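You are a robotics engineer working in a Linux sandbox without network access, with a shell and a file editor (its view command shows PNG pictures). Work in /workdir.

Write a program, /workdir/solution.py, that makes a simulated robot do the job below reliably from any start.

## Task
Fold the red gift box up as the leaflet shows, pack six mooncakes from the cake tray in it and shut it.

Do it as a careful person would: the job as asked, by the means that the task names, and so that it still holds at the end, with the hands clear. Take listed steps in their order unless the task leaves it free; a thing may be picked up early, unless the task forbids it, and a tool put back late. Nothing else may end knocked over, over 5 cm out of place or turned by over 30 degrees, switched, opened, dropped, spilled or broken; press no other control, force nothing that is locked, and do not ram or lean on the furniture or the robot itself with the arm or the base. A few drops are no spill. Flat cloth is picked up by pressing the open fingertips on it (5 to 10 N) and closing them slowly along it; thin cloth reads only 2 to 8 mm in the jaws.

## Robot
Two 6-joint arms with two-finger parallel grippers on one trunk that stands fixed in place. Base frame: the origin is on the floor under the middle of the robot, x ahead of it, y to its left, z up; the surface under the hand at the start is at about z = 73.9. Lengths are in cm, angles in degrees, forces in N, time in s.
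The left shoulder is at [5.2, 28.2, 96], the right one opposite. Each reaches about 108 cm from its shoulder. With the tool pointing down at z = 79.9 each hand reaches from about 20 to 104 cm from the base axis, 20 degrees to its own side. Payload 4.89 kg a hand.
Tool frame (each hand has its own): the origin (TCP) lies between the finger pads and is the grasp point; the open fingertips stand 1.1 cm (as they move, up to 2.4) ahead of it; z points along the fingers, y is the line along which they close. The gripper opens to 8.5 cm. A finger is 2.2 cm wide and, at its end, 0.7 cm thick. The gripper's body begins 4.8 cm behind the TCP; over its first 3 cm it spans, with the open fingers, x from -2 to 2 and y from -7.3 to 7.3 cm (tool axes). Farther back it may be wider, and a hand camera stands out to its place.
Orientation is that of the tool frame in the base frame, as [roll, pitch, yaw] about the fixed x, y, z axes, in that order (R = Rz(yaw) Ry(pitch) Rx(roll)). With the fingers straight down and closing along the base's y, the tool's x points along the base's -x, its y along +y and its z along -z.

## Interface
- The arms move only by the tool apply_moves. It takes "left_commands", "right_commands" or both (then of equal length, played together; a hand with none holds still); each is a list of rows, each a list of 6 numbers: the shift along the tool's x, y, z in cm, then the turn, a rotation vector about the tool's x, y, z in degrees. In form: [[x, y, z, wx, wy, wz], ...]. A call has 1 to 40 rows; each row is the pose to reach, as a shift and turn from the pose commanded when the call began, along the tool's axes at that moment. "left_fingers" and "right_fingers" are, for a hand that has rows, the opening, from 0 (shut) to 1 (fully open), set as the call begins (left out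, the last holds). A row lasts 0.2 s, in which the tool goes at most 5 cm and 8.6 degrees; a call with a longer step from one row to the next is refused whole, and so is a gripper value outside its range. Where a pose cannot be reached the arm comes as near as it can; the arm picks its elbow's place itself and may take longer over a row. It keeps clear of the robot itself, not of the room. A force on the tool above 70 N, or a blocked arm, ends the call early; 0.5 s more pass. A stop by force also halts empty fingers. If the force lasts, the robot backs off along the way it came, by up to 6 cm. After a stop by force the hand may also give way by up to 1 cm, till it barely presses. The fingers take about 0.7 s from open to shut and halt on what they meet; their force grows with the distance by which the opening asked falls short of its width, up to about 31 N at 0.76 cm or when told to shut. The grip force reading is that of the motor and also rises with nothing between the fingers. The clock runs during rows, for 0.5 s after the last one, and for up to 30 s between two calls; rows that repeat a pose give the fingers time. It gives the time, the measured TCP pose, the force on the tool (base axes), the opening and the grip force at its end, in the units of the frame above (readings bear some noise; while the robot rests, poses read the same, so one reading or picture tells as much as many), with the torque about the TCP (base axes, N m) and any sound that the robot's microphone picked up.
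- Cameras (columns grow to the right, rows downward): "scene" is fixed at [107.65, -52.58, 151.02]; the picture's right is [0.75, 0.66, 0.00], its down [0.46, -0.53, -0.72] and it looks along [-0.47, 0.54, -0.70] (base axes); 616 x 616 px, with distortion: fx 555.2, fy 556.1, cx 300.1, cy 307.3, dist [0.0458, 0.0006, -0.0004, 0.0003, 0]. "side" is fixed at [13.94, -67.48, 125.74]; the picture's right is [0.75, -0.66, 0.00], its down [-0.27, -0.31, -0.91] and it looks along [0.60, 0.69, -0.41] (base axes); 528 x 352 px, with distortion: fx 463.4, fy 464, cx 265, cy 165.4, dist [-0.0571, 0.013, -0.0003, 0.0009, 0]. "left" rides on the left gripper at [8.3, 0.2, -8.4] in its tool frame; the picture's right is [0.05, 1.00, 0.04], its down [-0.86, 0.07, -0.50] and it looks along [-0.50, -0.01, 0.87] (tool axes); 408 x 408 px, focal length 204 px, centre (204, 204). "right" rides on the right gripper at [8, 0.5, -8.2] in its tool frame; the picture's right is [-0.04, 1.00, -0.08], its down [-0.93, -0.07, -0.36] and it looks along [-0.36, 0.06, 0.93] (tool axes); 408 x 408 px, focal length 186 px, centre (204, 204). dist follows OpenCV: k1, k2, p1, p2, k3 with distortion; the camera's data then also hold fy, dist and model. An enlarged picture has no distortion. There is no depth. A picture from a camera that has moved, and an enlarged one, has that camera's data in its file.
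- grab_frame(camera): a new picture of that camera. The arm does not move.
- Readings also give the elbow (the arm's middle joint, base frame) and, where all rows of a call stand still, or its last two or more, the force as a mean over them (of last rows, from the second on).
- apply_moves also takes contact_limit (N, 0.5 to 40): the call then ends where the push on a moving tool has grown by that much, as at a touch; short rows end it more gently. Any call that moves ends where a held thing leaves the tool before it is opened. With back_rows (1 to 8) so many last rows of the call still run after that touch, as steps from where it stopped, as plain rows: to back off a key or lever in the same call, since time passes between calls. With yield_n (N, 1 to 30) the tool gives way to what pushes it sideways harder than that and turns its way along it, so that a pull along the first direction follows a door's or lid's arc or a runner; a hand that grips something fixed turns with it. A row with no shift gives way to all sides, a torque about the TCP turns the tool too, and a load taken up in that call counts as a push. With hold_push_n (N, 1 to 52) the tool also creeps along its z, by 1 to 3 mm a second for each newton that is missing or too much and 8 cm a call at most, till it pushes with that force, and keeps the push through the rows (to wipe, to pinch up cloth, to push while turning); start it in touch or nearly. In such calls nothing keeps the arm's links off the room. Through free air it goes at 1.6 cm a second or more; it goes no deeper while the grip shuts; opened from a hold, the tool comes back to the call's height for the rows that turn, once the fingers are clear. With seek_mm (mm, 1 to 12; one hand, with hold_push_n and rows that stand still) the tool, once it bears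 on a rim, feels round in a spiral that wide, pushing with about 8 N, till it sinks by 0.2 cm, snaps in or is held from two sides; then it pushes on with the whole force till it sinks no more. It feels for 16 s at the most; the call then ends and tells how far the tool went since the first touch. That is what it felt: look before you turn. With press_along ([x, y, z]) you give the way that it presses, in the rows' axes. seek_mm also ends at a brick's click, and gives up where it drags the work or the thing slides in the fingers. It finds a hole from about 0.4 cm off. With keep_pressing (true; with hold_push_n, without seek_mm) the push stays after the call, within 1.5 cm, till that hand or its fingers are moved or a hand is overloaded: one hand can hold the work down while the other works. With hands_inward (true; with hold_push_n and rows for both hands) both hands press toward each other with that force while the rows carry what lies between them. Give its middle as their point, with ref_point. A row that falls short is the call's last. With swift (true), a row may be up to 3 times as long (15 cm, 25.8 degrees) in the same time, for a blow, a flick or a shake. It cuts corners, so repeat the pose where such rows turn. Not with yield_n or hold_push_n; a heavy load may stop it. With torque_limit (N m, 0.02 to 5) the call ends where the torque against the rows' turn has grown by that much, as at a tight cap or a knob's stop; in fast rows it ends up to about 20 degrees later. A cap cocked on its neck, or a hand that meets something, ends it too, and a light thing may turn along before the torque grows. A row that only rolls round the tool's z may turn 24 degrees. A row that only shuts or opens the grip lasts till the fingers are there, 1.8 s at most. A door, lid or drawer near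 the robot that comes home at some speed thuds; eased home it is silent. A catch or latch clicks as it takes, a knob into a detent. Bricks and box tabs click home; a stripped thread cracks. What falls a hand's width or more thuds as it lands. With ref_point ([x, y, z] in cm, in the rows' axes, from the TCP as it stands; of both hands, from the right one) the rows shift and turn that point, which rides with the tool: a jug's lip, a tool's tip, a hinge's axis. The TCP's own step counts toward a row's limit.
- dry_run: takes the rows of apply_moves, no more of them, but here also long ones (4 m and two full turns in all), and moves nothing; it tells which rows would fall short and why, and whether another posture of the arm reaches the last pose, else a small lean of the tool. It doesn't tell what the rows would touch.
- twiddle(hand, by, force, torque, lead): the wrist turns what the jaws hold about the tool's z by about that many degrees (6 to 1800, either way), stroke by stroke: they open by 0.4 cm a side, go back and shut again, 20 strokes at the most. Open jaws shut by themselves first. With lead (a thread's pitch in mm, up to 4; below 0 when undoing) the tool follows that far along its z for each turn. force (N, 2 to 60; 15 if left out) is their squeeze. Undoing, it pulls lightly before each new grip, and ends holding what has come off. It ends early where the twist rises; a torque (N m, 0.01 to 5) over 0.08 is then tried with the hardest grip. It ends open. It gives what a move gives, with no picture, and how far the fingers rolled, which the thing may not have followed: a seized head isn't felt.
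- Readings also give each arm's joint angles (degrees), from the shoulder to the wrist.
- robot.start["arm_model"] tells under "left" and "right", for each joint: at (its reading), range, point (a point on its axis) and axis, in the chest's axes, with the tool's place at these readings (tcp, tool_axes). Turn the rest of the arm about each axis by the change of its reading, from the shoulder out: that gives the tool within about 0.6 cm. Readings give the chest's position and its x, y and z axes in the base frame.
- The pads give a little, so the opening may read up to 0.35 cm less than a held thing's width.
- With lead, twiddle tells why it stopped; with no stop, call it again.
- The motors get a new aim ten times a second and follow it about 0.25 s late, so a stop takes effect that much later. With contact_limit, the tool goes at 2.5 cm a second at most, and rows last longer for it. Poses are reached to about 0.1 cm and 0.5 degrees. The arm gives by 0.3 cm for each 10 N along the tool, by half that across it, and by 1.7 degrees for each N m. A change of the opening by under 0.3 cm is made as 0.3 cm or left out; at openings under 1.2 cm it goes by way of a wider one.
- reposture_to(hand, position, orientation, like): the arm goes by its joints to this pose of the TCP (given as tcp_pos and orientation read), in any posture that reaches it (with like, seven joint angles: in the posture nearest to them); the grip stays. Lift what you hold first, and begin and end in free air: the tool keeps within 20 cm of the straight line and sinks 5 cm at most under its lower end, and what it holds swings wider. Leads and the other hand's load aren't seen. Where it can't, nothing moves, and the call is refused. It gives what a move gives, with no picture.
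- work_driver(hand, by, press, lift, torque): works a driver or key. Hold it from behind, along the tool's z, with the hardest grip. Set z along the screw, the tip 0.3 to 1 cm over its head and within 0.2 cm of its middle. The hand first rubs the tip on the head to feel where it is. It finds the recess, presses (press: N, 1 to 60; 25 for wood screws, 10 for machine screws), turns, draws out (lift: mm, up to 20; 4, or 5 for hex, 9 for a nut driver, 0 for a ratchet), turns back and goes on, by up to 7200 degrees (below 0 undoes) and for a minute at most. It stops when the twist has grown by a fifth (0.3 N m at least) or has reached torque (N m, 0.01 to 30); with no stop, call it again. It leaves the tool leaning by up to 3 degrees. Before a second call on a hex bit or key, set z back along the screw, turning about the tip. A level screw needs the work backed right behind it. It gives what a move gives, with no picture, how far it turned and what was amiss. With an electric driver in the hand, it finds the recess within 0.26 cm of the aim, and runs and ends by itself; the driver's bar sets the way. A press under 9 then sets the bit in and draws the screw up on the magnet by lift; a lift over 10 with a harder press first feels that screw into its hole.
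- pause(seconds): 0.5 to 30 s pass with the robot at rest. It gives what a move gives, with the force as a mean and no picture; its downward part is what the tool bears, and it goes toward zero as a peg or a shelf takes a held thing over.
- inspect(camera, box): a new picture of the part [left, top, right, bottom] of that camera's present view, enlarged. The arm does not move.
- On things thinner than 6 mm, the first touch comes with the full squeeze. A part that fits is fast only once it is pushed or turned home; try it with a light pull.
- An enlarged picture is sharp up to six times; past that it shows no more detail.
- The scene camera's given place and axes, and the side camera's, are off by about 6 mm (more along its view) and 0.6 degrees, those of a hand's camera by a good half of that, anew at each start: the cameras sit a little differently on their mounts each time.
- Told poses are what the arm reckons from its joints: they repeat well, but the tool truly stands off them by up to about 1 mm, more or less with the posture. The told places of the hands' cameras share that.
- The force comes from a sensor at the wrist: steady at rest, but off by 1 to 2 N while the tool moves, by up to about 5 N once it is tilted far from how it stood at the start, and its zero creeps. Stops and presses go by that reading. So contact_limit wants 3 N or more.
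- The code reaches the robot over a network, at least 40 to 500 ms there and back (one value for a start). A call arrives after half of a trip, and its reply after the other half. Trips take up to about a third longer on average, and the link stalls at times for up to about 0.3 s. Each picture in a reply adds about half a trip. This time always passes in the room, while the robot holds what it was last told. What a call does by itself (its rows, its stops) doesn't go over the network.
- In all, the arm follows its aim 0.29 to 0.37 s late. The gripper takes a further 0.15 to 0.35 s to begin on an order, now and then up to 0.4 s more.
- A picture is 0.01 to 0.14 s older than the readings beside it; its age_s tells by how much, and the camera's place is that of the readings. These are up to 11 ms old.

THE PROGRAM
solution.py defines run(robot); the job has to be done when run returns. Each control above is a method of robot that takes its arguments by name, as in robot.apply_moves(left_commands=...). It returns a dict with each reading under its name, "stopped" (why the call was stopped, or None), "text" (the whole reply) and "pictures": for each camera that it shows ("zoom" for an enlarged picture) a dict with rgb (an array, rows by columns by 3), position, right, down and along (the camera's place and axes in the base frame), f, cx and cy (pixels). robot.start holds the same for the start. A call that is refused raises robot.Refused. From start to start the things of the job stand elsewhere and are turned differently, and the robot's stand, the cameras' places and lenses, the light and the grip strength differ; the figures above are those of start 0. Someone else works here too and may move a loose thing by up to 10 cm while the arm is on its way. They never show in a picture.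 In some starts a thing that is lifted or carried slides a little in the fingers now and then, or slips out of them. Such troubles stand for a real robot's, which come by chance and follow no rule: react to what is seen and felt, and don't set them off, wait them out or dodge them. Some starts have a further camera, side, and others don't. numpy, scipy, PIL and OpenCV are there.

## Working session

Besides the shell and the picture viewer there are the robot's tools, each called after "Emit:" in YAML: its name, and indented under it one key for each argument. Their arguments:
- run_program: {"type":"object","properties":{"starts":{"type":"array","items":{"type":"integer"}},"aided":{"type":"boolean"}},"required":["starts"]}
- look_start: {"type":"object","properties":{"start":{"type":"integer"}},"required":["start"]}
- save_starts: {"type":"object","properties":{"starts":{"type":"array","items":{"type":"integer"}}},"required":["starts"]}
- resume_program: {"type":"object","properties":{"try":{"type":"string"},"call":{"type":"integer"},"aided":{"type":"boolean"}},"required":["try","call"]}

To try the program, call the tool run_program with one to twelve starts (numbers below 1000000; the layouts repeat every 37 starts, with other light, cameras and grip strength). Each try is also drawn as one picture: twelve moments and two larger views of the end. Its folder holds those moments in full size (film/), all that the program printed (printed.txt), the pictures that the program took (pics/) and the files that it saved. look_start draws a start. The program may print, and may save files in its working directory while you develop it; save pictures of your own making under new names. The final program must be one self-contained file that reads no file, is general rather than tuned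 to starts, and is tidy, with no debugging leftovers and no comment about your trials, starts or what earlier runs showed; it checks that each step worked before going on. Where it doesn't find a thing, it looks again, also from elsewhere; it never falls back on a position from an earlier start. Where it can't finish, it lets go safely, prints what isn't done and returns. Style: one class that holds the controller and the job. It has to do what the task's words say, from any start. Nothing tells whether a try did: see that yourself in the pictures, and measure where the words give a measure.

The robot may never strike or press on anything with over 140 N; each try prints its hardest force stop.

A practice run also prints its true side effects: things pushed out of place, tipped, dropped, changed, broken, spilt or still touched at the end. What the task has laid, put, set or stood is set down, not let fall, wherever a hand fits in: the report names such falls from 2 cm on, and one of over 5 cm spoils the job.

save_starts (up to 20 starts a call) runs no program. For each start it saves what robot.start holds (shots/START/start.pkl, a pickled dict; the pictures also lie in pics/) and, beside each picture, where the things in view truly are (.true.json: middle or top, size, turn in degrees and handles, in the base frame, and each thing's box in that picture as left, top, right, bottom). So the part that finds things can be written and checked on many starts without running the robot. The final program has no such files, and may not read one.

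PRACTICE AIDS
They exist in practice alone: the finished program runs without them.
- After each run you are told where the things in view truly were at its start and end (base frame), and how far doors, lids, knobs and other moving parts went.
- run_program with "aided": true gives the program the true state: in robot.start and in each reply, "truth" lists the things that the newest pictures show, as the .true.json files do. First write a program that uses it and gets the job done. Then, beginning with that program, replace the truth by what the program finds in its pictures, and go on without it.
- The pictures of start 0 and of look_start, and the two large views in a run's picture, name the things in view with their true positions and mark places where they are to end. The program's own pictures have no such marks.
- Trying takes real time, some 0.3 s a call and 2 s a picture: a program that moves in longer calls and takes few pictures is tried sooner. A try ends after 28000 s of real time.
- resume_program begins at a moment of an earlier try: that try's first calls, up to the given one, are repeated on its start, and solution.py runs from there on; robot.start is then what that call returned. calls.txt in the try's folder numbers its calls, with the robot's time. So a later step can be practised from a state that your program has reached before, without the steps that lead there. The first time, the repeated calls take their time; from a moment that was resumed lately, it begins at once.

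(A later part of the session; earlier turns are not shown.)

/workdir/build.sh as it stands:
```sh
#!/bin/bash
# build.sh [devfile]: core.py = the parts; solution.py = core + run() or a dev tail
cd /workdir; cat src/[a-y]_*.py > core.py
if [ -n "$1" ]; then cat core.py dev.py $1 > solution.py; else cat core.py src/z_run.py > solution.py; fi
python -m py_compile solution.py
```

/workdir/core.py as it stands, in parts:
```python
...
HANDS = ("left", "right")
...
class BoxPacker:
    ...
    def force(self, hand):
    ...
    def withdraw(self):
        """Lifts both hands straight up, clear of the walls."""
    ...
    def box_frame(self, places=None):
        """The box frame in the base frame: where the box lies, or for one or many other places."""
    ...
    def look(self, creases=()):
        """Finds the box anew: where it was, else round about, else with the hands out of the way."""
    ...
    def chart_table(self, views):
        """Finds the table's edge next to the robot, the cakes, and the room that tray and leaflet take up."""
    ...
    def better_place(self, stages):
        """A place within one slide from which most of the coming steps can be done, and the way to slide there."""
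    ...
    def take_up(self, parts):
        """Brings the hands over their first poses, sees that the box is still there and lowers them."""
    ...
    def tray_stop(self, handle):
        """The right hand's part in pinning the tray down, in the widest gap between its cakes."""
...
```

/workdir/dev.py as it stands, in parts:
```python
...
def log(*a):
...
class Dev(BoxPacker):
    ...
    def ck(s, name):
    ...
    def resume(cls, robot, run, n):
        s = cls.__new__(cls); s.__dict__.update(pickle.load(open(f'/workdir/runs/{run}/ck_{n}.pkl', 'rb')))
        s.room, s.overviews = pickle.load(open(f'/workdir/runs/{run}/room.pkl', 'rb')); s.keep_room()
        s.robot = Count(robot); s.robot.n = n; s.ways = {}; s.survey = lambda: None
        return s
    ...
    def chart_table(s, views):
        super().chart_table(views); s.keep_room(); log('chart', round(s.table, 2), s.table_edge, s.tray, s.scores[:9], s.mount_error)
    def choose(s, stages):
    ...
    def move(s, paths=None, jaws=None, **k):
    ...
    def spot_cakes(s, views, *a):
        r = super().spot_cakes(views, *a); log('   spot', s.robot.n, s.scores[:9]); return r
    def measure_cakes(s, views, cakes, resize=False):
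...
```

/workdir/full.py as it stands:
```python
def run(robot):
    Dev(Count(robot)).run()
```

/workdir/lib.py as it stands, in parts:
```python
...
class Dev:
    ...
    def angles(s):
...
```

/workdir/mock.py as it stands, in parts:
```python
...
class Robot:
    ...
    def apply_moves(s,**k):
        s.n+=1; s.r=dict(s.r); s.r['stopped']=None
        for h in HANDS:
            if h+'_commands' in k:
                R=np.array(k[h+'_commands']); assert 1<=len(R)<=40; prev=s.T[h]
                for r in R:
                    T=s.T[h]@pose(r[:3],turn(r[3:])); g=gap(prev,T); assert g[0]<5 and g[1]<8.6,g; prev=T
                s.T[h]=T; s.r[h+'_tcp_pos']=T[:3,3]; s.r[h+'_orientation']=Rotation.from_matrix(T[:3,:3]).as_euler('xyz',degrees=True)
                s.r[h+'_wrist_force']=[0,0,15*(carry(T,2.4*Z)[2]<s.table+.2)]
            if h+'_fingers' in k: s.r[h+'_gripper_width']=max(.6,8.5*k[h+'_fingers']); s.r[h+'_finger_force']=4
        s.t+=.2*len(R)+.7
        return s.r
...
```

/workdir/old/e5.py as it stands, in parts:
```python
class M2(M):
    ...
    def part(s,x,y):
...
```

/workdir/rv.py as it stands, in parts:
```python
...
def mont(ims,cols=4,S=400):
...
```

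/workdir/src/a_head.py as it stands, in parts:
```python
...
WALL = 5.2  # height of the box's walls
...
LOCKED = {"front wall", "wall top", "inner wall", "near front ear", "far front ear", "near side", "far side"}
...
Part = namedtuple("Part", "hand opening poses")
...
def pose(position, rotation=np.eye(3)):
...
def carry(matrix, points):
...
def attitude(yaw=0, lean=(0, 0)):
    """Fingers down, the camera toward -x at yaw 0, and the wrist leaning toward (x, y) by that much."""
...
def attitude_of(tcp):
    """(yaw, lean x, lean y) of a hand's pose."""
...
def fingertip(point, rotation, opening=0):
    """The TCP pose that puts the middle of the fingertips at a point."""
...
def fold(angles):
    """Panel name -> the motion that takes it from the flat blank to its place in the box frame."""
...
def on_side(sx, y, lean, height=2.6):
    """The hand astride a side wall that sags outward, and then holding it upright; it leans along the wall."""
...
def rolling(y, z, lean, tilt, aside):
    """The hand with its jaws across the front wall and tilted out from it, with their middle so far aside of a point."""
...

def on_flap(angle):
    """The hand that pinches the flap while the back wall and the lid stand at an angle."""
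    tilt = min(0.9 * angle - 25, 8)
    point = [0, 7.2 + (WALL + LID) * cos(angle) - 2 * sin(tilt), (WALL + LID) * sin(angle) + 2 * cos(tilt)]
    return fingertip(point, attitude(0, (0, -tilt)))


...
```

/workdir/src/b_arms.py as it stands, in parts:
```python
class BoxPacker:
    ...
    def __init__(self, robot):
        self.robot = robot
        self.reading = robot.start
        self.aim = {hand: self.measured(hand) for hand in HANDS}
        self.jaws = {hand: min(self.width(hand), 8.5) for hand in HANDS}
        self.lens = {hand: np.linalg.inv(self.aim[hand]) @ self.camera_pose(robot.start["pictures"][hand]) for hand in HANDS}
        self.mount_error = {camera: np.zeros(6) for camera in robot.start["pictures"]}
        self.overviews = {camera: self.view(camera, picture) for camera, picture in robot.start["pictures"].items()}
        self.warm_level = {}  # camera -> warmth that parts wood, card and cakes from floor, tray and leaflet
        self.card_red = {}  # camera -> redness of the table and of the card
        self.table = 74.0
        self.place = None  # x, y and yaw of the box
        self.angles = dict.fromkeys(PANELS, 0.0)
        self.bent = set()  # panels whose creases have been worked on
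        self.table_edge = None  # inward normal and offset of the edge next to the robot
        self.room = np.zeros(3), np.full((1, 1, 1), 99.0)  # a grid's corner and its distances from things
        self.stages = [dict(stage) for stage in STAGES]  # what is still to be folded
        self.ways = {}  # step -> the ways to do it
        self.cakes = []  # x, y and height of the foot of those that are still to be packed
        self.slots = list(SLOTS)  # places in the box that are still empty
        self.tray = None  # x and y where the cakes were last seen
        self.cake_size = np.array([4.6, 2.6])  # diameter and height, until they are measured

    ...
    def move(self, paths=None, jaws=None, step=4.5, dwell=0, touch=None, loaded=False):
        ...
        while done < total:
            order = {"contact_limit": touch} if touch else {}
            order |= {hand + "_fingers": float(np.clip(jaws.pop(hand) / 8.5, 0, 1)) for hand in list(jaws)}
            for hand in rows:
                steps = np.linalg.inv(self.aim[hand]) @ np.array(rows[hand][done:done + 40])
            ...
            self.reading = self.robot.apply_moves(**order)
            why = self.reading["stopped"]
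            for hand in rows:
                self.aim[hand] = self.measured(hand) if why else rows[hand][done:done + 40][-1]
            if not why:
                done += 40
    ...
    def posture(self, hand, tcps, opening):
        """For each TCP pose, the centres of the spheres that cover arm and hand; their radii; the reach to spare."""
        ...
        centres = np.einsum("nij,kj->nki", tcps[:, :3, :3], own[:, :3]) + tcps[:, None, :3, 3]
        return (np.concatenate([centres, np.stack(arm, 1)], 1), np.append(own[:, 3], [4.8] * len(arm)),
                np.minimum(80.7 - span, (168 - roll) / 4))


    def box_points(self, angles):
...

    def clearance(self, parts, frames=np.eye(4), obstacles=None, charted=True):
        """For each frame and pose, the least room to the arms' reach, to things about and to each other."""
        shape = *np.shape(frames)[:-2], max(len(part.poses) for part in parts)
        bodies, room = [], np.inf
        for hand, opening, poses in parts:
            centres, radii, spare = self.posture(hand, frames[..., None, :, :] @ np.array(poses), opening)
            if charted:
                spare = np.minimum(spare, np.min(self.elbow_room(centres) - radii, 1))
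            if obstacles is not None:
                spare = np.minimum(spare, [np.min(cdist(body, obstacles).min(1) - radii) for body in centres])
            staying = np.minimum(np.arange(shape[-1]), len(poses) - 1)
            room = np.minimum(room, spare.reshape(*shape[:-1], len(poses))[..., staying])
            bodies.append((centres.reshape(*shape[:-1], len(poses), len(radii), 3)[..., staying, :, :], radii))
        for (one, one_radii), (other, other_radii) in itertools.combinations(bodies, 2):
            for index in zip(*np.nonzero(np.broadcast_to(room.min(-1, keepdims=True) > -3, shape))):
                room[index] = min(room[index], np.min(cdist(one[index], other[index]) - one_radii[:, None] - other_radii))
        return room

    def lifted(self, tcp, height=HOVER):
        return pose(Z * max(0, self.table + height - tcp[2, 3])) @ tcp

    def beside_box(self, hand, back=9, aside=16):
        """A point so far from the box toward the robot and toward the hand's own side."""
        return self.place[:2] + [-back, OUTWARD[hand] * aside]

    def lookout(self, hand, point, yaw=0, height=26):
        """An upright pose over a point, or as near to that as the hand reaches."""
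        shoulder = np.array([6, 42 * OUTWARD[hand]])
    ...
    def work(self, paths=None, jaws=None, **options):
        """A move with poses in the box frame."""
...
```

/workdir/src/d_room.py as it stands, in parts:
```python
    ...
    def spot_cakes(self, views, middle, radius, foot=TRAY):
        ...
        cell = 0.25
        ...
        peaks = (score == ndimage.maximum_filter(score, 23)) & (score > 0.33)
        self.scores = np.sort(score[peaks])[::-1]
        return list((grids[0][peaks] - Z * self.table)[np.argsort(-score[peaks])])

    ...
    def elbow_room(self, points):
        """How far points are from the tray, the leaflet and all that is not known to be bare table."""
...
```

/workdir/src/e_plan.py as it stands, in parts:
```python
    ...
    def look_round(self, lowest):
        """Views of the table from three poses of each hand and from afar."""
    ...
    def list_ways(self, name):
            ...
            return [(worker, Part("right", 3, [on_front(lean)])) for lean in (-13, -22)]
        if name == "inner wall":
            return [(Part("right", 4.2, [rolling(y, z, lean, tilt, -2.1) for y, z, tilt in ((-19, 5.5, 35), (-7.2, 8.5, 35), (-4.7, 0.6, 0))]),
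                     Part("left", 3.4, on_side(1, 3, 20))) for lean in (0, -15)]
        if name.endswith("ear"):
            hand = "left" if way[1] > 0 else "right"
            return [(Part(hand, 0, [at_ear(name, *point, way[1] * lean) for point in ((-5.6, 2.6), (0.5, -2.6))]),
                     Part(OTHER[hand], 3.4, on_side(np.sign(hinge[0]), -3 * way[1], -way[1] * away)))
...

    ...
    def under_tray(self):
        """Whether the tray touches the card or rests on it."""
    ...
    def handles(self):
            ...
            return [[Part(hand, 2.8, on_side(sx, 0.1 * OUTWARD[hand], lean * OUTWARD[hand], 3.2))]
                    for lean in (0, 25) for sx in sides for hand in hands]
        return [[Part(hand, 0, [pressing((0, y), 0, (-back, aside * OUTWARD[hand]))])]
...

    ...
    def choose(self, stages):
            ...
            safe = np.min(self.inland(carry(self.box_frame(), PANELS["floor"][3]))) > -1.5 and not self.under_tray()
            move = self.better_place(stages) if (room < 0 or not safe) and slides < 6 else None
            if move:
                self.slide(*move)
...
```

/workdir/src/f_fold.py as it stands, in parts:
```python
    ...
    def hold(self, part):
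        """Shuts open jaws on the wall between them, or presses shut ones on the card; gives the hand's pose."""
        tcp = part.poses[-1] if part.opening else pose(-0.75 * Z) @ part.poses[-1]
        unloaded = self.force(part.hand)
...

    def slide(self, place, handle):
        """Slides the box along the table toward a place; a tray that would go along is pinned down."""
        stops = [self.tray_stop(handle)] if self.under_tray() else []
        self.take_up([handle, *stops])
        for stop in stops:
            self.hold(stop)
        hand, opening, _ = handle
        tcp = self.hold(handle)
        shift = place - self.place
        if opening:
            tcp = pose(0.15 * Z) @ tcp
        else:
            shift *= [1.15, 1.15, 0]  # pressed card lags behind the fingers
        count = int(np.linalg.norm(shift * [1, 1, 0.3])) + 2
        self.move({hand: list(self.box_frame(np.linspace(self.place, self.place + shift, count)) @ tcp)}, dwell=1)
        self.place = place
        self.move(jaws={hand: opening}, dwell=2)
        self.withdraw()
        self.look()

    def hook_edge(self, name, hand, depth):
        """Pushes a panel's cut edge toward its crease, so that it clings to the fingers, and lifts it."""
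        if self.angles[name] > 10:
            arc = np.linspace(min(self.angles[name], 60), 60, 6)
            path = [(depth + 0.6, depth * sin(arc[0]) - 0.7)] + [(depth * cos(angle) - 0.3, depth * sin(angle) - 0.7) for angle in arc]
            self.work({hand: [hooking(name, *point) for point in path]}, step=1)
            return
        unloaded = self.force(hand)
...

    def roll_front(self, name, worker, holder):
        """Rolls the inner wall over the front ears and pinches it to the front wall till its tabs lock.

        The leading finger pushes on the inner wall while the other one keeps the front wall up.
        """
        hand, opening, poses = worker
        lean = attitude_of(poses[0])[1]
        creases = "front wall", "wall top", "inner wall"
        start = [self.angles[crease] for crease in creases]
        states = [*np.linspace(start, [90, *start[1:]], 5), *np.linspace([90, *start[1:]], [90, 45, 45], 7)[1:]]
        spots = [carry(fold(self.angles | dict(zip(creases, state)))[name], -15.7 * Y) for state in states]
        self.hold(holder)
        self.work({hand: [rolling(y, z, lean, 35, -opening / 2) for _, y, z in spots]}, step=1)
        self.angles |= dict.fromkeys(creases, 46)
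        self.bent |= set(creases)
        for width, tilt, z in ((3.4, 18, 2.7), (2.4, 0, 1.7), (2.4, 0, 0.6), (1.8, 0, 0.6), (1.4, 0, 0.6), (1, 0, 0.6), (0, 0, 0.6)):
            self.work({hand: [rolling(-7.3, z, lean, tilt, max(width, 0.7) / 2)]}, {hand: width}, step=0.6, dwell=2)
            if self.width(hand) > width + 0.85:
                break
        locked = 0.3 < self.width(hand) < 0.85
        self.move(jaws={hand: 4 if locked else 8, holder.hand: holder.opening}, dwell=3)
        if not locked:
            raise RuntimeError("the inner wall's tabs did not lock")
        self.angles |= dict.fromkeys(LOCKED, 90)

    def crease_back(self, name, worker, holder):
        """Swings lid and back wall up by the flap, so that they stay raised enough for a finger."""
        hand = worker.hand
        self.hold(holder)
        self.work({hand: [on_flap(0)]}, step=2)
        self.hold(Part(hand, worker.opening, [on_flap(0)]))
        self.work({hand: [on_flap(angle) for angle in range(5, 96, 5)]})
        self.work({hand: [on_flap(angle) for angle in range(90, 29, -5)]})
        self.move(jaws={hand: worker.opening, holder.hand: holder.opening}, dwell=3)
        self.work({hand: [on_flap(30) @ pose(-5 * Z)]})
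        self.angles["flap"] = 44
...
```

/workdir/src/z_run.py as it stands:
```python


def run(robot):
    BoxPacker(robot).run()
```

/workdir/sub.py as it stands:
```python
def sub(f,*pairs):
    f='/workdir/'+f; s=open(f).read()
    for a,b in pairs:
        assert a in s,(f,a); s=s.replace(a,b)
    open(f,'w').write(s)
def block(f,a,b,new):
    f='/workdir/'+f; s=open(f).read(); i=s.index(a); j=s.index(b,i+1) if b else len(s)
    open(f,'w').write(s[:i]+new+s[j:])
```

```bash
cd /workdir && cat > /tmp/e.py <<'EOF'
import sys; sys.path.insert(0,'/workdir')
from sub import *
sub('src/a_head.py',('''def on_flap(angle):''','''def clamping():
    """The hand astride the near half of the double front wall, leaning away from its far half."""
    return pose(-4 * X) @ rolling(-7.3, 0.8, -24, 0, 0.4)


def on_ridge(height):
    """The shut hand over the far end of the double front wall."""
    return fingertip([8, -6.85, height], attitude(-90, (0, 15)))


def on_flap(angle):'''))
sub('src/b_arms.py',('''        self.cake_size = np''','''        self.clicks = 0  # how many the microphone has picked up
        self.cake_size = np'''),
('''            why = self.reading["stopped"]
''','''            self.clicks += self.reading["text"].count("click")
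            why = self.reading["stopped"]
'''),
('''np.append(own[:, 3], [4.8] * len(arm)),
                np.minimum(80.7 - span, (168 - roll) / 4))

''','''np.append(own[:, 3], np.repeat([4.8, 6, 4.8], [4, 2, 4])),
                np.minimum(80.7 - span, (168 - roll) / 4))
'''))
block('src/b_arms.py','    def clearance(','    def lifted(','''    def clearance(self, parts, frames=np.eye(4), obstacles=None, charted=True):
        """For each frame and pose, the least room to the arms' reach, to things about and to each other.

        Where several frames are given they are the box's, and the arms are kept off its walls too.
        """
        shape = *np.shape(frames)[:-2], max(len(part.poses) for part in parts)
        bodies, room = [], np.inf
        for hand, opening, poses in parts:
            centres, radii, spare = self.posture(hand, frames[..., None, :, :] @ np.array(poses), opening)
            if charted:
                spare = np.minimum(spare, np.min(self.elbow_room(centres) - radii, 1))
            if obstacles is not None:
                spare = np.minimum(spare, [np.min(cdist(body, obstacles).min(1) - radii) for body in centres])
            if frames.ndim == 3:
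                boxes = np.repeat(frames, len(poses), 0)
                arm = (centres[:, radii > 4] - boxes[:, None, :3, 3]) @ boxes[:, :3, :3]
                apart = np.linalg.norm(arm - np.clip(arm, [-10, -7.2, 0], [10, 26.2, WALL]), axis=-1)
                spare = np.minimum(spare, np.min(apart - radii[radii > 4], 1))
            staying = np.minimum(np.arange(shape[-1]), len(poses) - 1)
            room = np.minimum(room, spare.reshape(*shape[:-1], len(poses))[..., staying])
            bodies.append((centres.reshape(*shape[:-1], len(poses), len(radii), 3)[..., staying, :, :], radii))
        for (one, one_radii), (other, other_radii) in itertools.combinations(bodies, 2):
            for index in zip(*np.nonzero(np.broadcast_to(room.min(-1, keepdims=True) > -3, shape))):
                room[index] = min(room[index], np.min(cdist(one[index], other[index]) - one_radii[:, None] - other_radii))
        return room

''')
block('src/e_plan.py','        if name == "inner wall":','        if name.endswith("ear"):','''        if name == "inner wall":
            sagging, upright = on_side(1, 3, 20)
            points = (-19, 5.5, 35), (-7.2, 8.5, 35), (-4.7, 0.6, 0)
            return [(Part("right", 4.2, [*(rolling(y, z, lean, tilt, -2.1) for y, z, tilt in points), clamping()]),
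                     Part("left", 3.4, [sagging, upright, upright, on_ridge(WALL)])) for lean in (0, -15)]
''')
sub('src/f_fold.py',('tcp = part.poses[-1] if part.opening else pose(-0.75 * Z) @ part.poses[-1]','tcp = part.poses[:2][-1] if part.opening else pose(-0.75 * Z) @ part.poses[0]'))
block('src/f_fold.py','    def roll_front(','    def crease_back(','''    def roll_front(self, name, worker, holder):
        """Rolls the inner wall over the front ears, clamps it to the front wall and presses its tabs home.

        The leading finger pushes on the inner wall while the other one keeps the front wall up.
        """
        opening, lean = worker.opening, attitude_of(worker.poses[0])[1]
        creases = "front wall", "wall top", "inner wall"
        start = np.minimum([self.angles[crease] for crease in creases], [90, 30, 30])
        states = [*np.linspace(start, [90, *start[1:]], 5), *np.linspace([90, *start[1:]], [90, 45, 45], 7)[1:]]
        spots = [carry(fold(self.angles | dict(zip(creases, state)))[name], -15.7 * Y) for state in states]
        self.hold(holder)
        self.clicks = 0
        self.work({"right": [rolling(y, z, lean, 35, -opening / 2) for _, y, z in spots]}, step=1)
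        self.angles |= dict.fromkeys(creases, 46)
        self.bent |= set(creases)
        for width, tilt, z in ((3.4, 18, 2.7), (2.4, 0, 1.7), (2.4, 0, 0.6), (1.8, 0, 0.6), (1.4, 0, 0.6), (1.1, 0, 0.6)):
            self.work({"right": [rolling(-7.3, z, lean, tilt, width / 2)]}, {"right": width}, step=0.6, dwell=2)
            if self.width("right") > width + 0.6:
                break
        else:
            self.work({"right": [clamping()]}, step=1)
            self.move(jaws={"right": 0.75, "left": holder.opening}, dwell=3)
            self.work({"left": [pose(6 * Z) @ holder.poses[1]]})
            self.work({"left": [on_ridge(8.5), on_ridge(6.3)]}, {"left": 0}, dwell=2)
            for height in (4.4, 3.9, 3.4):
                if self.clicks < 2:
                    self.work({"left": [on_ridge(height)]}, step=0.25, dwell=3)
            self.work({"left": [on_ridge(8.5)]}, step=1)
        self.move(jaws={"right": 3 if self.clicks else 8.5}, dwell=3)
        self.move({"right": [self.lifted(self.aim["right"], 8.5)]})
        if not self.clicks:
            raise RuntimeError("the inner wall's tabs did not click home")
        self.angles |= dict.fromkeys(LOCKED, 90)

''')
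sub('src/d_room.py',('        self.scores = np.sort(score[peaks])[::-1]\n',''))
sub('dev.py',("s.scores[:9], ",""),("log('   spot', s.robot.n, s.scores[:9])","log('   spot', s.robot.n, len(r))"),("s.ways = {};","s.ways = {}; s.clicks = 0;"))
sub('mock.py',("s.r['stopped']=None","s.r['stopped']=None; s.r['text']='click'"))
EOF
python /tmp/e.py && ./build.sh full.py && time python t4.py 2>&1 | cut -c1-260
```

```text
0 [68. 15.  3.] >[65. 15.  3.]l ns:l0 fs:l0 nfe:r0 ffe:r0 nbe:l0 fbe:l0 fw:r0 iw:r0 nw:l1 fw:l0 f:l0 bw:l0 l:l0 1
1 [64. 12. 31.] ns:l1 fs:l0 nfe:r0 nbe:l0 fbe:l0 >[63. 12. 21.]l ffe:r0 fw:r0 iw:r0 nw:l0 fw:l4 f:l0 bw:l0 l:l0 1
2 [84. 27. 30.] >[75. 24. 30.]l ns:l4 fs:l0 nfe:r0 nbe:l0 >[71. 21.  0.]l ffe:r1 fbe:l0 fw:r0 iw:r0 fw:l1 f:l2 >[71. 18. 10.]l nw:l5 bw:l0 l:l0 1
3 [85. 23. 21.] >[79. 23. 21.]l ns:l4 fs:l0 nfe:r0 nbe:l0 >[76.  8. -9.]l ffe:r0 fbe:l0 fw:r0 iw:r0 nw:l3 fw:l0 f:l1 bw:l0 l:l0 1
4 [77. 10. -7.] >[78.  7. -7.]l ns:l0 >[ 75.  16. -17.]l fs:l0 nfe:r1 ffe:r0 fbe:l0 >[78. 13. -7.]l nbe:l0 fw:r0 iw:r0 fw:l4 f:l5 >[ 78.   4. -17.]l nw:l3 bw:l0 l:l0 1
5 [81. 33. 56.] >[78. 21. 56.]l ns:r7 fs:l1 nfe:r0 nbe:l1 >[ 78.  24. -24.]l ffe:r1 fbe:l2 fw:r0 iw:r1 >[78. 12. 16.]l nw:l4 fw:l2 f:l1 bw:l0 l:l0 2
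6 [ 79.   1. -28.] ns:l0 >[73. -8.  2.]l fs:r8 nfe:r0 ffe:r0 nbe:l0 fbe:l0 fw:r0 iw:r1 nw:l0 fw:l0 f:l0 bw:l0 l:l0 1
7 [71.  2. -9.] fs:r8 >[73.  2. -9.]l ns:l0 nfe:r0 ffe:r0 nbe:l0 fbe:l0 fw:r0 iw:r0 nw:l1 fw:l0 f:l0 bw:l0 l:l0 1
8 [67. 36. 38.] fs:l0 >[62. 36. -2.]l ns:l1 nfe:r0 ffe:r1 nbe:l0 fbe:l2 fw:r0 iw:r0 >[64. 24. 18.]l nw:l4 fw:l0 f:l1 bw:l0 l:l0 2
9 [ 71. -17.  -9.] >[ 67. -14.  -9.]lT ns:l1 fs:r8 nfe:r0 ffe:r0 nbe:l0 fbe:l0 fw:r0 iw:r0 nw:l0 fw:l0 f:l0 bw:l0 l:l0 1
10 [70. 21.  1.] >[64. 27.  1.]lT ns:l0 fs:l0 nfe:r0 ffe:r1 nbe:l0 fbe:l0 fw:r0 iw:r0 fw:l2 f:l2 >[64. 21. 11.]l nw:l3 bw:l0 l:l0 1
11 [ 75.  16. -12.] ns:l0 fs:l0 nfe:r0 ffe:r0 nbe:l0 fbe:l0 fw:r0 iw:r0 fw:l4 f:l4 >[ 72.  13. -12.]l nw:l3 bw:l0 l:l0 1
12 [ 76.   6. -37.] >[ 75.  15. -37.]lT fs:l0 >[73. 15.  3.]l ns:l0 nfe:r0 ffe:r1 nbe:l0 fbe:l0 fw:r0 iw:r0 nw:l5 fw:l0 f:l1 bw:l0 l:l0 1
13 [ 71.  13. -22.] fs:l0 >[69. 13. -2.]l ns:l0 nfe:r0 ffe:r0 nbe:l0 fbe:l0 fw:r0 iw:r0 nw:l2 fw:l0 f:l0 bw:l0 l:l0 1
14 [66. 16. 29.] fs:l0 >[65. 16. 19.]l ns:l1 nfe:r0 ffe:r1 nbe:l0 fbe:l0 fw:r0 iw:r0 nw:l1 fw:l1 f:l0 bw:l0 l:l0 1
15 [ 75.   8. -13.] >[ 72.  11. -13.]lT ns:l0 fs:l0 nfe:r0 ffe:r0 nbe:l0 fbe:l0 fw:r0 iw:r0 nw:l3 fw:l0 f:l0 bw:l0 >[72. 11. -3.]l l:l0 1
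16 [73. 26. 17.] fs:l0 >[70. 17.  7.]l ns:l0 nfe:r0 ffe:r1 nbe:l0 fbe:l0 fw:r0 iw:r0 nw:l4 fw:l0 f:l1 bw:l0 l:l0 2
17 [77. 19. 19.] ns:l2 fs:l0 nfe:r0 nbe:l0 >[71. 13.  9.]l ffe:r1 fbe:l0 fw:r0 iw:r0 nw:l2 fw:l0 f:l0 bw:l0 l:l0 1
18 [69.  1. 13.] ns:l1 fs:l0 nfe:r0 ffe:r0 nbe:l0 fbe:l0 fw:r0 iw:r0 nw:l0 fw:l1 f:l0 bw:l0 l:l0 0
19 [61. 37. 19.] ns:l2 fs:l0 nfe:r0 nbe:l0 >[61. 31.  9.]l ffe:r1 fbe:l2 fw:r0 iw:r0 fw:l3 f:l5 >[62. 25. 19.]l nw:l4 bw:l0 l:l0 1
near side 0r[30,-0,-15,] 1r[15,-0,-35,] 2r[30,-15,-30,] 3r[30,-0,-45,] 4r[30,-25,-30,] 5r[15,-15,-45,] 6r[120,-25,-45,] 7l[-30,-0,15,] 8l[-15,-0,35,] 9l[-30,-15,30,] 10l[-30,-0,45,] 11l[-30,-25,30,] 12l[-15,-15,45,] 13l[-105,-25,45,]
far side 0r[15,-0,-35,] 1r[15,-15,-30,] 2r[-45,-0,-45,] 3r[15,-25,-30,] 4r[-60,-15,-45,] 5r[-0,-34,-34,] 6r[-75,-25,-45,] 7r[-15,-42,-15,] 8l[-15,-0,35,] 9l[-15,-15,30,] 10l[-45,-0,45,] 11l[-15,-25,30,] 12l[60,-15,45,] 13l[0,-34,34,] 14l[75,-25,45,] 15l[15,-42
front wall 0l[0,-0,15,] 1l[0,-0,35,] 2l[0,-15,30,] 3l[30,-0,45,] 4l[-0,-25,30,] 5l[60,-15,45,] 6l[90,-34,34,] 7l[90,-25,45,] 8l[30,-42,15,] 9r[0,-0,-15,] 10r[-90,-34,-34,] 11r[-15,-42,-15,]
near wing 0r[30,-0,-15,] 1r[30,-0,-35,] 2r[30,-15,-30,] 3r[-105,-0,-45,] 4r[30,-25,-30,] 5r[15,-15,-45,] 6l[-30,-0,15,] 7l[-90,-0,35,] 8l[-75,-15,30,]
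far wing 0r[30,-0,-35,] 1r[-0,-15,-30,] 2r[-45,-0,-45,] 3r[0,-25,-30,] 4r[-60,-15,-45,] 5r[-15,-34,-34,] 6r[0,-25,-45,] 7r[-15,-42,-15,] 8l[-105,-0,35,] 9l[-60,-15,30,]
flap 0r[0,-0,-15,] 1r[0,-0,-35,] 2r[-0,-15,-30,] 3r[-30,-0,-45,] 4r[15,-25,-30,] 5r[-60,-15,-45,] 6r[-15,-34,-34,] 7r[120,-25,-45,] 8r[-45,-42,-15,] 9l[15,-42,15,]
{'near side': [1.6, 1.5, 1.5, 1.9], 'far side': [1.8, 1.4, 1.6, 2.0], 'near front ear': [1.3, 2.0, 2.0], 'far front ear': [1.3, 2.0, 2.0], 'near back ear': [1.3, 2.0, 2.0], 'far back ear': [1.3, 2.0, 2.0], 'front wall': [2.0, 2.0, 2.0, 1.2], 'inner wall': [2.0
real	0m31.887s
user	0m31.248s
sys	0m0.812s
```

```bash
cd /workdir && python -c "
from rv import *
mont([np.array(Image.open(f'shots/{i}/pics/000_scene.png').convert('RGB'))[100:500,80:540] for i in (9,10,12,15)],2,520)"
```

```text
(no output)
```

View /workdir/v/m.png

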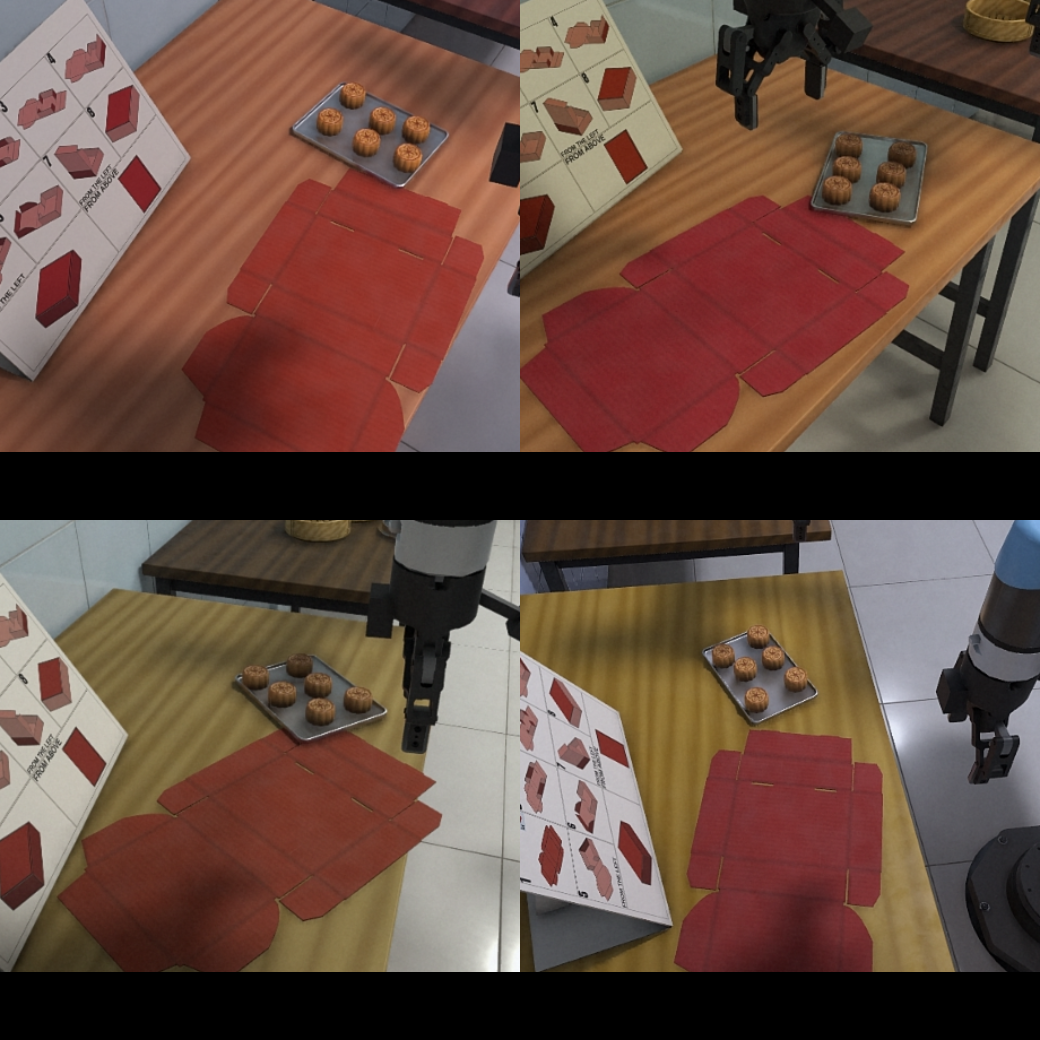

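```bash
cd /workdir && python rep.py 030_start9; python rep.py 030_start10; grep -E "slide|look|chart|TROUBLE" runs/030_start9/log.txt | cut -c1-150 | head -24
```

```text
030_start9 > LF32 > > > > > LF122 fs@14 
    TROUBLE 138 there is no room to work on the near side | 
    TROUBLE 143 there is no room to work on the near side | 
    TROUBLE 158 there is no room to work on the near side | 
    TROUBLE 163 there is no room to work on the near side | 
    TROUBLE 178 there is no room to work on the near side | 
    TROUBLE 183 there is no room to work on the near side |
    look 183 [ 71.33 -17.3 -9.33] err [ 0.03 -0.1 -0.33] 163/171 127/137 170/179 fs=84 ffe=-33 fbe=-34
     work on the near side. Still to fold: near side, near front ear, far front ear, near back ear, far back ear, front wall, inner wall, near wing, far wing, flap, back wall, lid. Cakes still to pack: 6.
030_start10 > LF32 > LF50 > LF68 > LF86 > LF104 > LF122 ns@14 > fs@138 nfe@172 ffe@188 nbe@204 fbe@220 fw@236 iw@251 nwg@270 fwg@286 f@302 bw@318 l@334 l@353 l@364 l@380 l@396 l@407 
    count: empty 0 astray [] | l@423
    look 441 [62.89 23.89 9.51] err [-0.01 0.09 -0.49] 173/192 159/193 80/83 bw=87/88 l=90/90 f=91/89 nwg=94/91 nbe=86 fwg=94/91 fbe=86
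    The box is folded, packed with six mooncakes and shut.
chart 73.88 [ 0.97 -0.25 58.29] [ 75.52 -45.19] [0.69 0.62 0.58 0.51 0.48 0.41 0.39 0.38] {'scene': array([ 0.29, -0.91, -0.06, -0.45, -0.49, -0.6 ]),
   slide [ 71.48 -17.35  -9.6 ] -> [ 68.48 -14.35  -9.6 ] left 0 True
   look 23 [ 71.49 -17.34  -9.63] err [ 0.09 -0.04  0.37] 77/85 34/49 121/124 
   look 32 [ 71.45 -17.32  -9.57] err [ 0.05 -0.02  0.43] 104/112 34/52 136/137 
   slide [ 71.45 -17.32  -9.57] -> [ 68.45 -14.32  -9.57] left 0 True
   look 41 [ 71.48 -17.32  -9.54] err [ 0.08 -0.02  0.46] 77/82 33/51 122/123 
   look 50 [ 71.43 -17.31  -9.51] err [ 0.03 -0.01 -0.51] 103/112 34/52 137/138 
   slide [ 71.43 -17.31  -9.51] -> [ 68.43 -14.31  -9.51] left 0 True
   look 59 [ 71.45 -17.31  -9.49] err [ 0.05 -0.01 -0.49] 75/82 34/50 122/124 
   look 68 [ 71.41 -17.29  -9.45] err [ 0.01 -0.09 -0.45] 104/112 34/51 136/137 
   slide [ 71.41 -17.29  -9.45] -> [ 68.41 -14.29  -9.45] left 0 True
   look 77 [ 71.44 -17.3   -9.43] err [ 0.04 -0.1  -0.43] 76/86 34/50 122/124 
   look 86 [ 71.4  -17.28  -9.39] err [-0.   -0.08 -0.39] 103/111 35/53 136/137 
   slide [ 71.4  -17.28  -9.39] -> [ 68.4  -14.28  -9.39] left 0 True
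   look 95 [ 71.42 -17.28  -9.39] err [ 0.02 -0.08 -0.39] 75/86 35/53 122/124 
   look 104 [ 71.39 -17.26  -9.33] err [-0.01 -0.06 -0.33] 101/110 35/54 136/136 
   slide [ 71.39 -17.26  -9.33] -> [ 68.39 -14.26  -9.33] left 0 True
   look 113 [ 71.41 -17.28  -9.31] err [ 0.01 -0.08 -0.31] 77/85 36/53 122/125 
   look 122 [ 71.36 -17.26  -9.3 ] err [ 0.06 -0.06 -0.3 ] 105/110 35/51 136/137 
   look 126 [ 71.37 -17.27  -9.29] err [ 0.07 -0.07 -0.29] 65/71 75/75 104/107 
   look 138 [ 71.29 -17.28  -9.35] err [-0.01 -0.08 -0.35] 74/78 95/97 115/118 fs=84/84 ffe=-33/-33 fbe=-33/-33
   TROUBLE 138 RuntimeError: there is no room to work on the near side
   look 143 [ 71.29 -17.28  -9.37] err [-0.01 -0.08 -0.37] 69/75 95/97 112/118 fs=84/84 ffe=-33/-33 fbe=-33/-33
   TROUBLE 143 RuntimeError: there is no room to work on the near side
```

```bash
cd /workdir && cat > x1.py <<'EOF'
def run(robot):
    s = Dev.resume(robot, '030_start12', 14)
    place, handle = s.better_place(s.stages)
    stop = s.tray_stop(handle); s.take_up([handle, stop]); s.ck('up')
    B = s.box_frame()
    def tell(tag):
        F = [(B[:3, :3].T @ s.force(h)).round(1) for h in HANDS]
        s.robot.grab_frame(camera='scene'); s.robot.grab_frame(camera='right'); T = s.robot.truth
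        log(tag, *F, *[(T[k]['centre'][:2], T[k]['yaw']) for k in ('red gift box', 'cake tray') if k in T])
    tell('start')
    s.work({'right': [pose(-1 * Z) @ stop.poses[0]]}, step=0.15, touch=3); top = s.aim['right']; tell('touch')
    y = 0
    for pin, down in ((0.1, 0.75), (0.1, 1.5), (0.1, 2.2), (0.25, 1.5), (0.25, 2.2)):
        s.move({'right': [pose(-pin * Z) @ top], 'left': [B @ pose([0, y, -down]) @ handle.poses[0]]}, step=0.5, dwell=3); tell(f'press {pin} {down}')
        y += 1.5
        s.move({'left': [B @ pose([0, y, -down]) @ handle.poses[0]]}, step=0.5, dwell=2); tell('   dragged')
    s.withdraw()
EOF
./build.sh x1.py; head -8 runs/030_start12/log.txt | cut -c1-120
```

```text
   calib [ 76.21   6.28 -37.35] [[189, 206], [30, 40], [143, 166], [152, 179]]
   STOP 2 stopped in row 11 (left hand): the force on the tool changed by as much as was asked; the commanded pose now l
   calib [ 75.91   6.75 -37.13] [[80, 83], [45, 50], [139, 145], [98, 119], [156, 160], [98, 115], [185, 201]]
   spot 14 [0.73 0.71 0.64 0.6  0.48 0.47 0.4  0.36]
chart 74.16 [ 0.99 -0.11 59.9 ] [ 78.66 -20.58] [0.73 0.71 0.64 0.6  0.48 0.47 0.4  0.36] {'scene': array([-0.6 ,  0.86,
== choose call 14 t 20.4
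   slide [ 75.91   6.75 -37.13] -> [ 74.41  12.75 -37.13] left 0 True
   spot 19 [0.7  0.69 0.67 0.67 0.61 0.53]
```

Emit:
resume_program:
  try: "030_start12"
  call: 14
  aided: true

```text
start 12: the program ran to its end; ended at 71 s after 46 calls; force stops 0; side effects: none; picture: runs/036_start12/film.png
truly, at the start (base frame, cm): red gift box middle [75.9, 6.8, 74.3], turned -37.0 degrees; mooncake middle [75.3, -14.0, 76.0], turned -93.0 degrees; red gift box inside top [76.0, 6.9, 74.4], turned -37.0 degrees; mooncake middle [69.9, -18.5, 76.0], turned 143.0 degrees; mooncake middle [76.6, -22.0, 75.9], turned 101.0 degrees; mooncake middle [80.4, -27.9, 75.9], turned 27.0 degrees; mooncake middle [87.0, -22.6, 75.9], turned -157.0 degrees; mooncake middle [81.9, -18.0, 75.9], turned -141.0 degrees; red gift box left side middle [66.2, 14.2, 74.3], turned to -0.0 degrees (shut 90.0, open 0.0); red gift box left back ear middle [72.1, 21.9, 74.3], turned to 0.0 degrees (shut 90.0, open 0.0); red gift box left front ear middle [60.3, 6.3, 74.3], turned to -0.0 degrees (shut 90.0, open 0.0); red gift box left lid wing middle [78.8, 29.2, 74.3], turned to 0.0 degrees (shut 90.0, open 0.0); cake tray middle [77.9, -20.3, 74.8], turned -140.0 degrees; red gift box back wall middle [81.9, 14.6, 74.3], turned to -0.0 degrees (shut 90.0, open 0.0); red gift box front wall middle [70.0, -1.0, 74.3], turned to -0.0 degrees (shut 90.0, open 0.0); red gift box wall top middle [68.3, -3.3, 74.3], turned to -0.0 degrees (shut 90.0, open 0.0)
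truly, at the end (base frame, cm): red gift box middle [78.6, 9.9, 74.3], turned -41.0 degrees; mooncake middle [75.7, -13.7, 76.0], turned -94.0 degrees; red gift box inside top [78.6, 9.9, 74.4], turned -41.0 degrees; mooncake middle [70.1, -18.1, 76.0], turned 141.0 degrees; mooncake middle [76.8, -21.7, 75.9], turned 100.0 degrees; mooncake middle [80.5, -27.7, 75.8], turned 26.0 degrees; mooncake middle [87.2, -22.5, 75.8], turned -158.0 degrees; mooncake middle [82.1, -17.9, 75.9], turned -142.0 degrees; cake tray middle [78.1, -20.1, 74.8], turned -141.0 degrees; red gift box back wall middle [85.0, 17.3, 74.3], turned to 0.0 degrees (shut 90.0, open 0.0); red gift box left back ear middle [75.7, 25.2, 74.3], turned to 0.1 degrees (shut 90.0, open 0.0); red gift box left side middle [69.3, 17.8, 74.3], turned to 0.1 degrees (shut 90.0, open 0.0); red gift box right back ear middle [94.1, 9.3, 74.3], turned to 0.1 degrees (shut 90.0, open 0.0); red gift box lid middle [91.2, 24.4, 74.3], turned to -0.0 degrees (shut 90.0, open 0.0); red gift box right side middle [87.8, 1.9, 74.3], turned to 0.1 degrees (shut 90.0, open 0.0); red gift box front wall middle [72.1, 2.4, 74.3], turned to 0.0 degrees (shut 90.0, open 0.0)
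truly, parts that move: red gift box left side turns from 90 (shut) to 0 (open) degrees: -0 at the start, -0 to 0.1 on the way, 0.1 at the end; red gift box left back ear turns from 90 (shut) to 0 (open) degrees: 0 at the start, 0 to 0.1 on the way, 0.1 at the end; red gift box left front ear turns from 90 (shut) to 0 (open) degrees: -0 at the start, -0 to -0 on the way, -0 at the end; red gift box left lid wing turns from 90 (shut) to 0 (open) degrees: 0 at the start, 0 to 0 on the way, 0 at the end; red gift box back wall turns from 90 (shut) to 0 (open) degrees: -0 at the start, -0 to 0.1 on the way, 0 at the end; red gift box front wall turns from 90 (shut) to 0 (open) degrees: -0 at the start, -0 to 0.1 on the way, 0 at the end; red gift box wall top turns from 90 (shut) to 0 (open) degrees: -0 at the start, -0 to -0 on the way, -0 at the end; red gift box right side turns from 90 (shut) to 0 (open) degrees: -0.1 at the start, -0.1 to 0.1 on the way, 0.1 at the end
```

```bash
cd /workdir && cat runs/036_start12/log.txt | grep -v OFF | cut -c1-170 | tail -16
```

```text
   cakes [[0.05, 0.03], [0.01, 0.04], [-0.1, 0.02], [0.11, -0.01], [0.08, -0.06], [0.16, -0.05]] [4.24 2.29] [4.5, 4.5, 2.5]
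   look 23 [ 75.87   6.78 -37.23] err [-0.03 -0.02 -0.23] 123/143 23/39 181/184 
== up call 24 t 41.3
start [-0.1 -0.3 -0.2] [0.8 0.3 0.2] ([75.9, 6.8], -37.0) ([77.9, -20.3], -140.0)
   STOP 27 stopped in row 3 (right hand): the force on the tool changed by as much as was asked; the commanded pose now lies on the row's lin
touch [-0.2 -0.4 -0.3] [0.4 0.  0.2] ([75.9, 6.8], -37.0) ([77.9, -20.3], -140.0)
press 0.1 0.75 [-4.3 -1.3 13.2] [1.3 0.5 1.3] ([75.9, 6.8], -37.0) ([77.9, -20.3], -140.0)
   dragged [-0.1 -7.3 12.8] [0.9 0.6 1.6] ([76.3, 7.1], -38.0) ([77.9, -20.3], -140.0)
press 0.1 1.5 [-4.6 -8.6 26.5] [0.6 0.1 1.3] ([76.3, 7.1], -38.0) ([77.9, -20.3], -140.0)
   dragged [ -2.1 -14.4  28.4] [0.7 0.3 2.8] ([76.8, 7.7], -39.0) ([78.0, -20.3], -140.0)
press 0.1 2.2 [ -5.3 -15.   40.4] [1.2 1.1 2.3] ([76.8, 7.7], -39.0) ([78.0, -20.3], -140.0)
   dragged [ -1.6 -17.9  40.2] [0.5 0.1 2.4] ([77.6, 8.5], -40.0) ([78.0, -20.3], -140.0)
press 0.25 1.5 [  4.5 -12.7  25.7] [-1.  -1.5  5.8] ([77.6, 8.5], -40.0) ([78.0, -20.2], -140.0)
   dragged [  0.3 -14.4  27.2] [-0.1 -0.1  5.4] ([77.8, 8.8], -40.0) ([78.0, -20.2], -140.0)
press 0.25 2.2 [ -5.  -15.1  39.5] [0.8 0.8 4.4] ([77.8, 8.8], -40.0) ([78.0, -20.2], -140.0)
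   dragged [ -1.8 -20.3  40.2] [0.9 1.  4.2] ([78.5, 9.6], -41.0) ([78.1, -20.2], -141.0)
```

```bash
cd /workdir && cat > /tmp/e.py <<'EOF'
import sys; sys.path.insert(0,'/workdir')
from sub import *
block('src/f_fold.py','    def slide(','    def hook_edge(','''    def slide(self, place, handle):
        """Slides the box along the table toward a place; a tray that would go along is pinned down lightly."""
        stops = [self.tray_stop(handle)] if self.under_tray() else []
        self.take_up([handle, *stops])
        for stop in stops:
            if self.work({stop.hand: [pose(-1 * Z) @ stop.poses[0]]}, step=0.15, touch=3):
                raise RuntimeError("the finger found no tray")
            self.move({stop.hand: [pose(-0.16 * Z) @ self.aim[stop.hand]]})
        hand, opening, _ = handle
        tcp = self.hold(handle)
        shift = place - self.place
        if opening:
            tcp = pose(0.15 * Z) @ tcp
        else:
            tcp = pose(-1.4 * len(stops) * Z) @ tcp
            shift[:2] *= 1.25 if stops else 1.15  # pressed card lags behind the fingers
        self.work({hand: [tcp]}, step=0.4)
        count = int(np.linalg.norm(shift * [1, 1, 0.3])) + 2
        self.move({hand: list(self.box_frame(np.linspace(self.place, self.place + shift, count)) @ tcp)}, dwell=1)
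        self.place = place
        self.move(jaws={hand: opening}, dwell=2)
        self.withdraw()
        self.look()
        if stops:
            self.chart_table(self.look_round(26))

''')
sub('src/e_plan.py',('for lean in (0, 25) for sx in sides','for lean in (0, 25, 40) for sx in sides'),
('''            move = self.better_place(stages) if (room < 0 or not safe) and slides < 6 else None
''','''            move = self.better_place(stages) if slides < (6 if room < 0 else 0 if safe else 3) else None
'''))
EOF
python /tmp/e.py && ./build.sh full.py && sed -i "s/    def apply_moves(s,\*\*k):\r//" mock.py && python mock.py 0 1 2 3 4 5 6 7 8 19 2>&1 | tail -20
```

```text
0 196 426 2 | 1 196 433 2 | 2 210 445 2 | 3 203 444 2 | 4 217 460 2 | 5 210 449 3 | 6 196 425 2 | 7 196 422 2 | 8 203 431 3 | 19 203 431 3 | 
```

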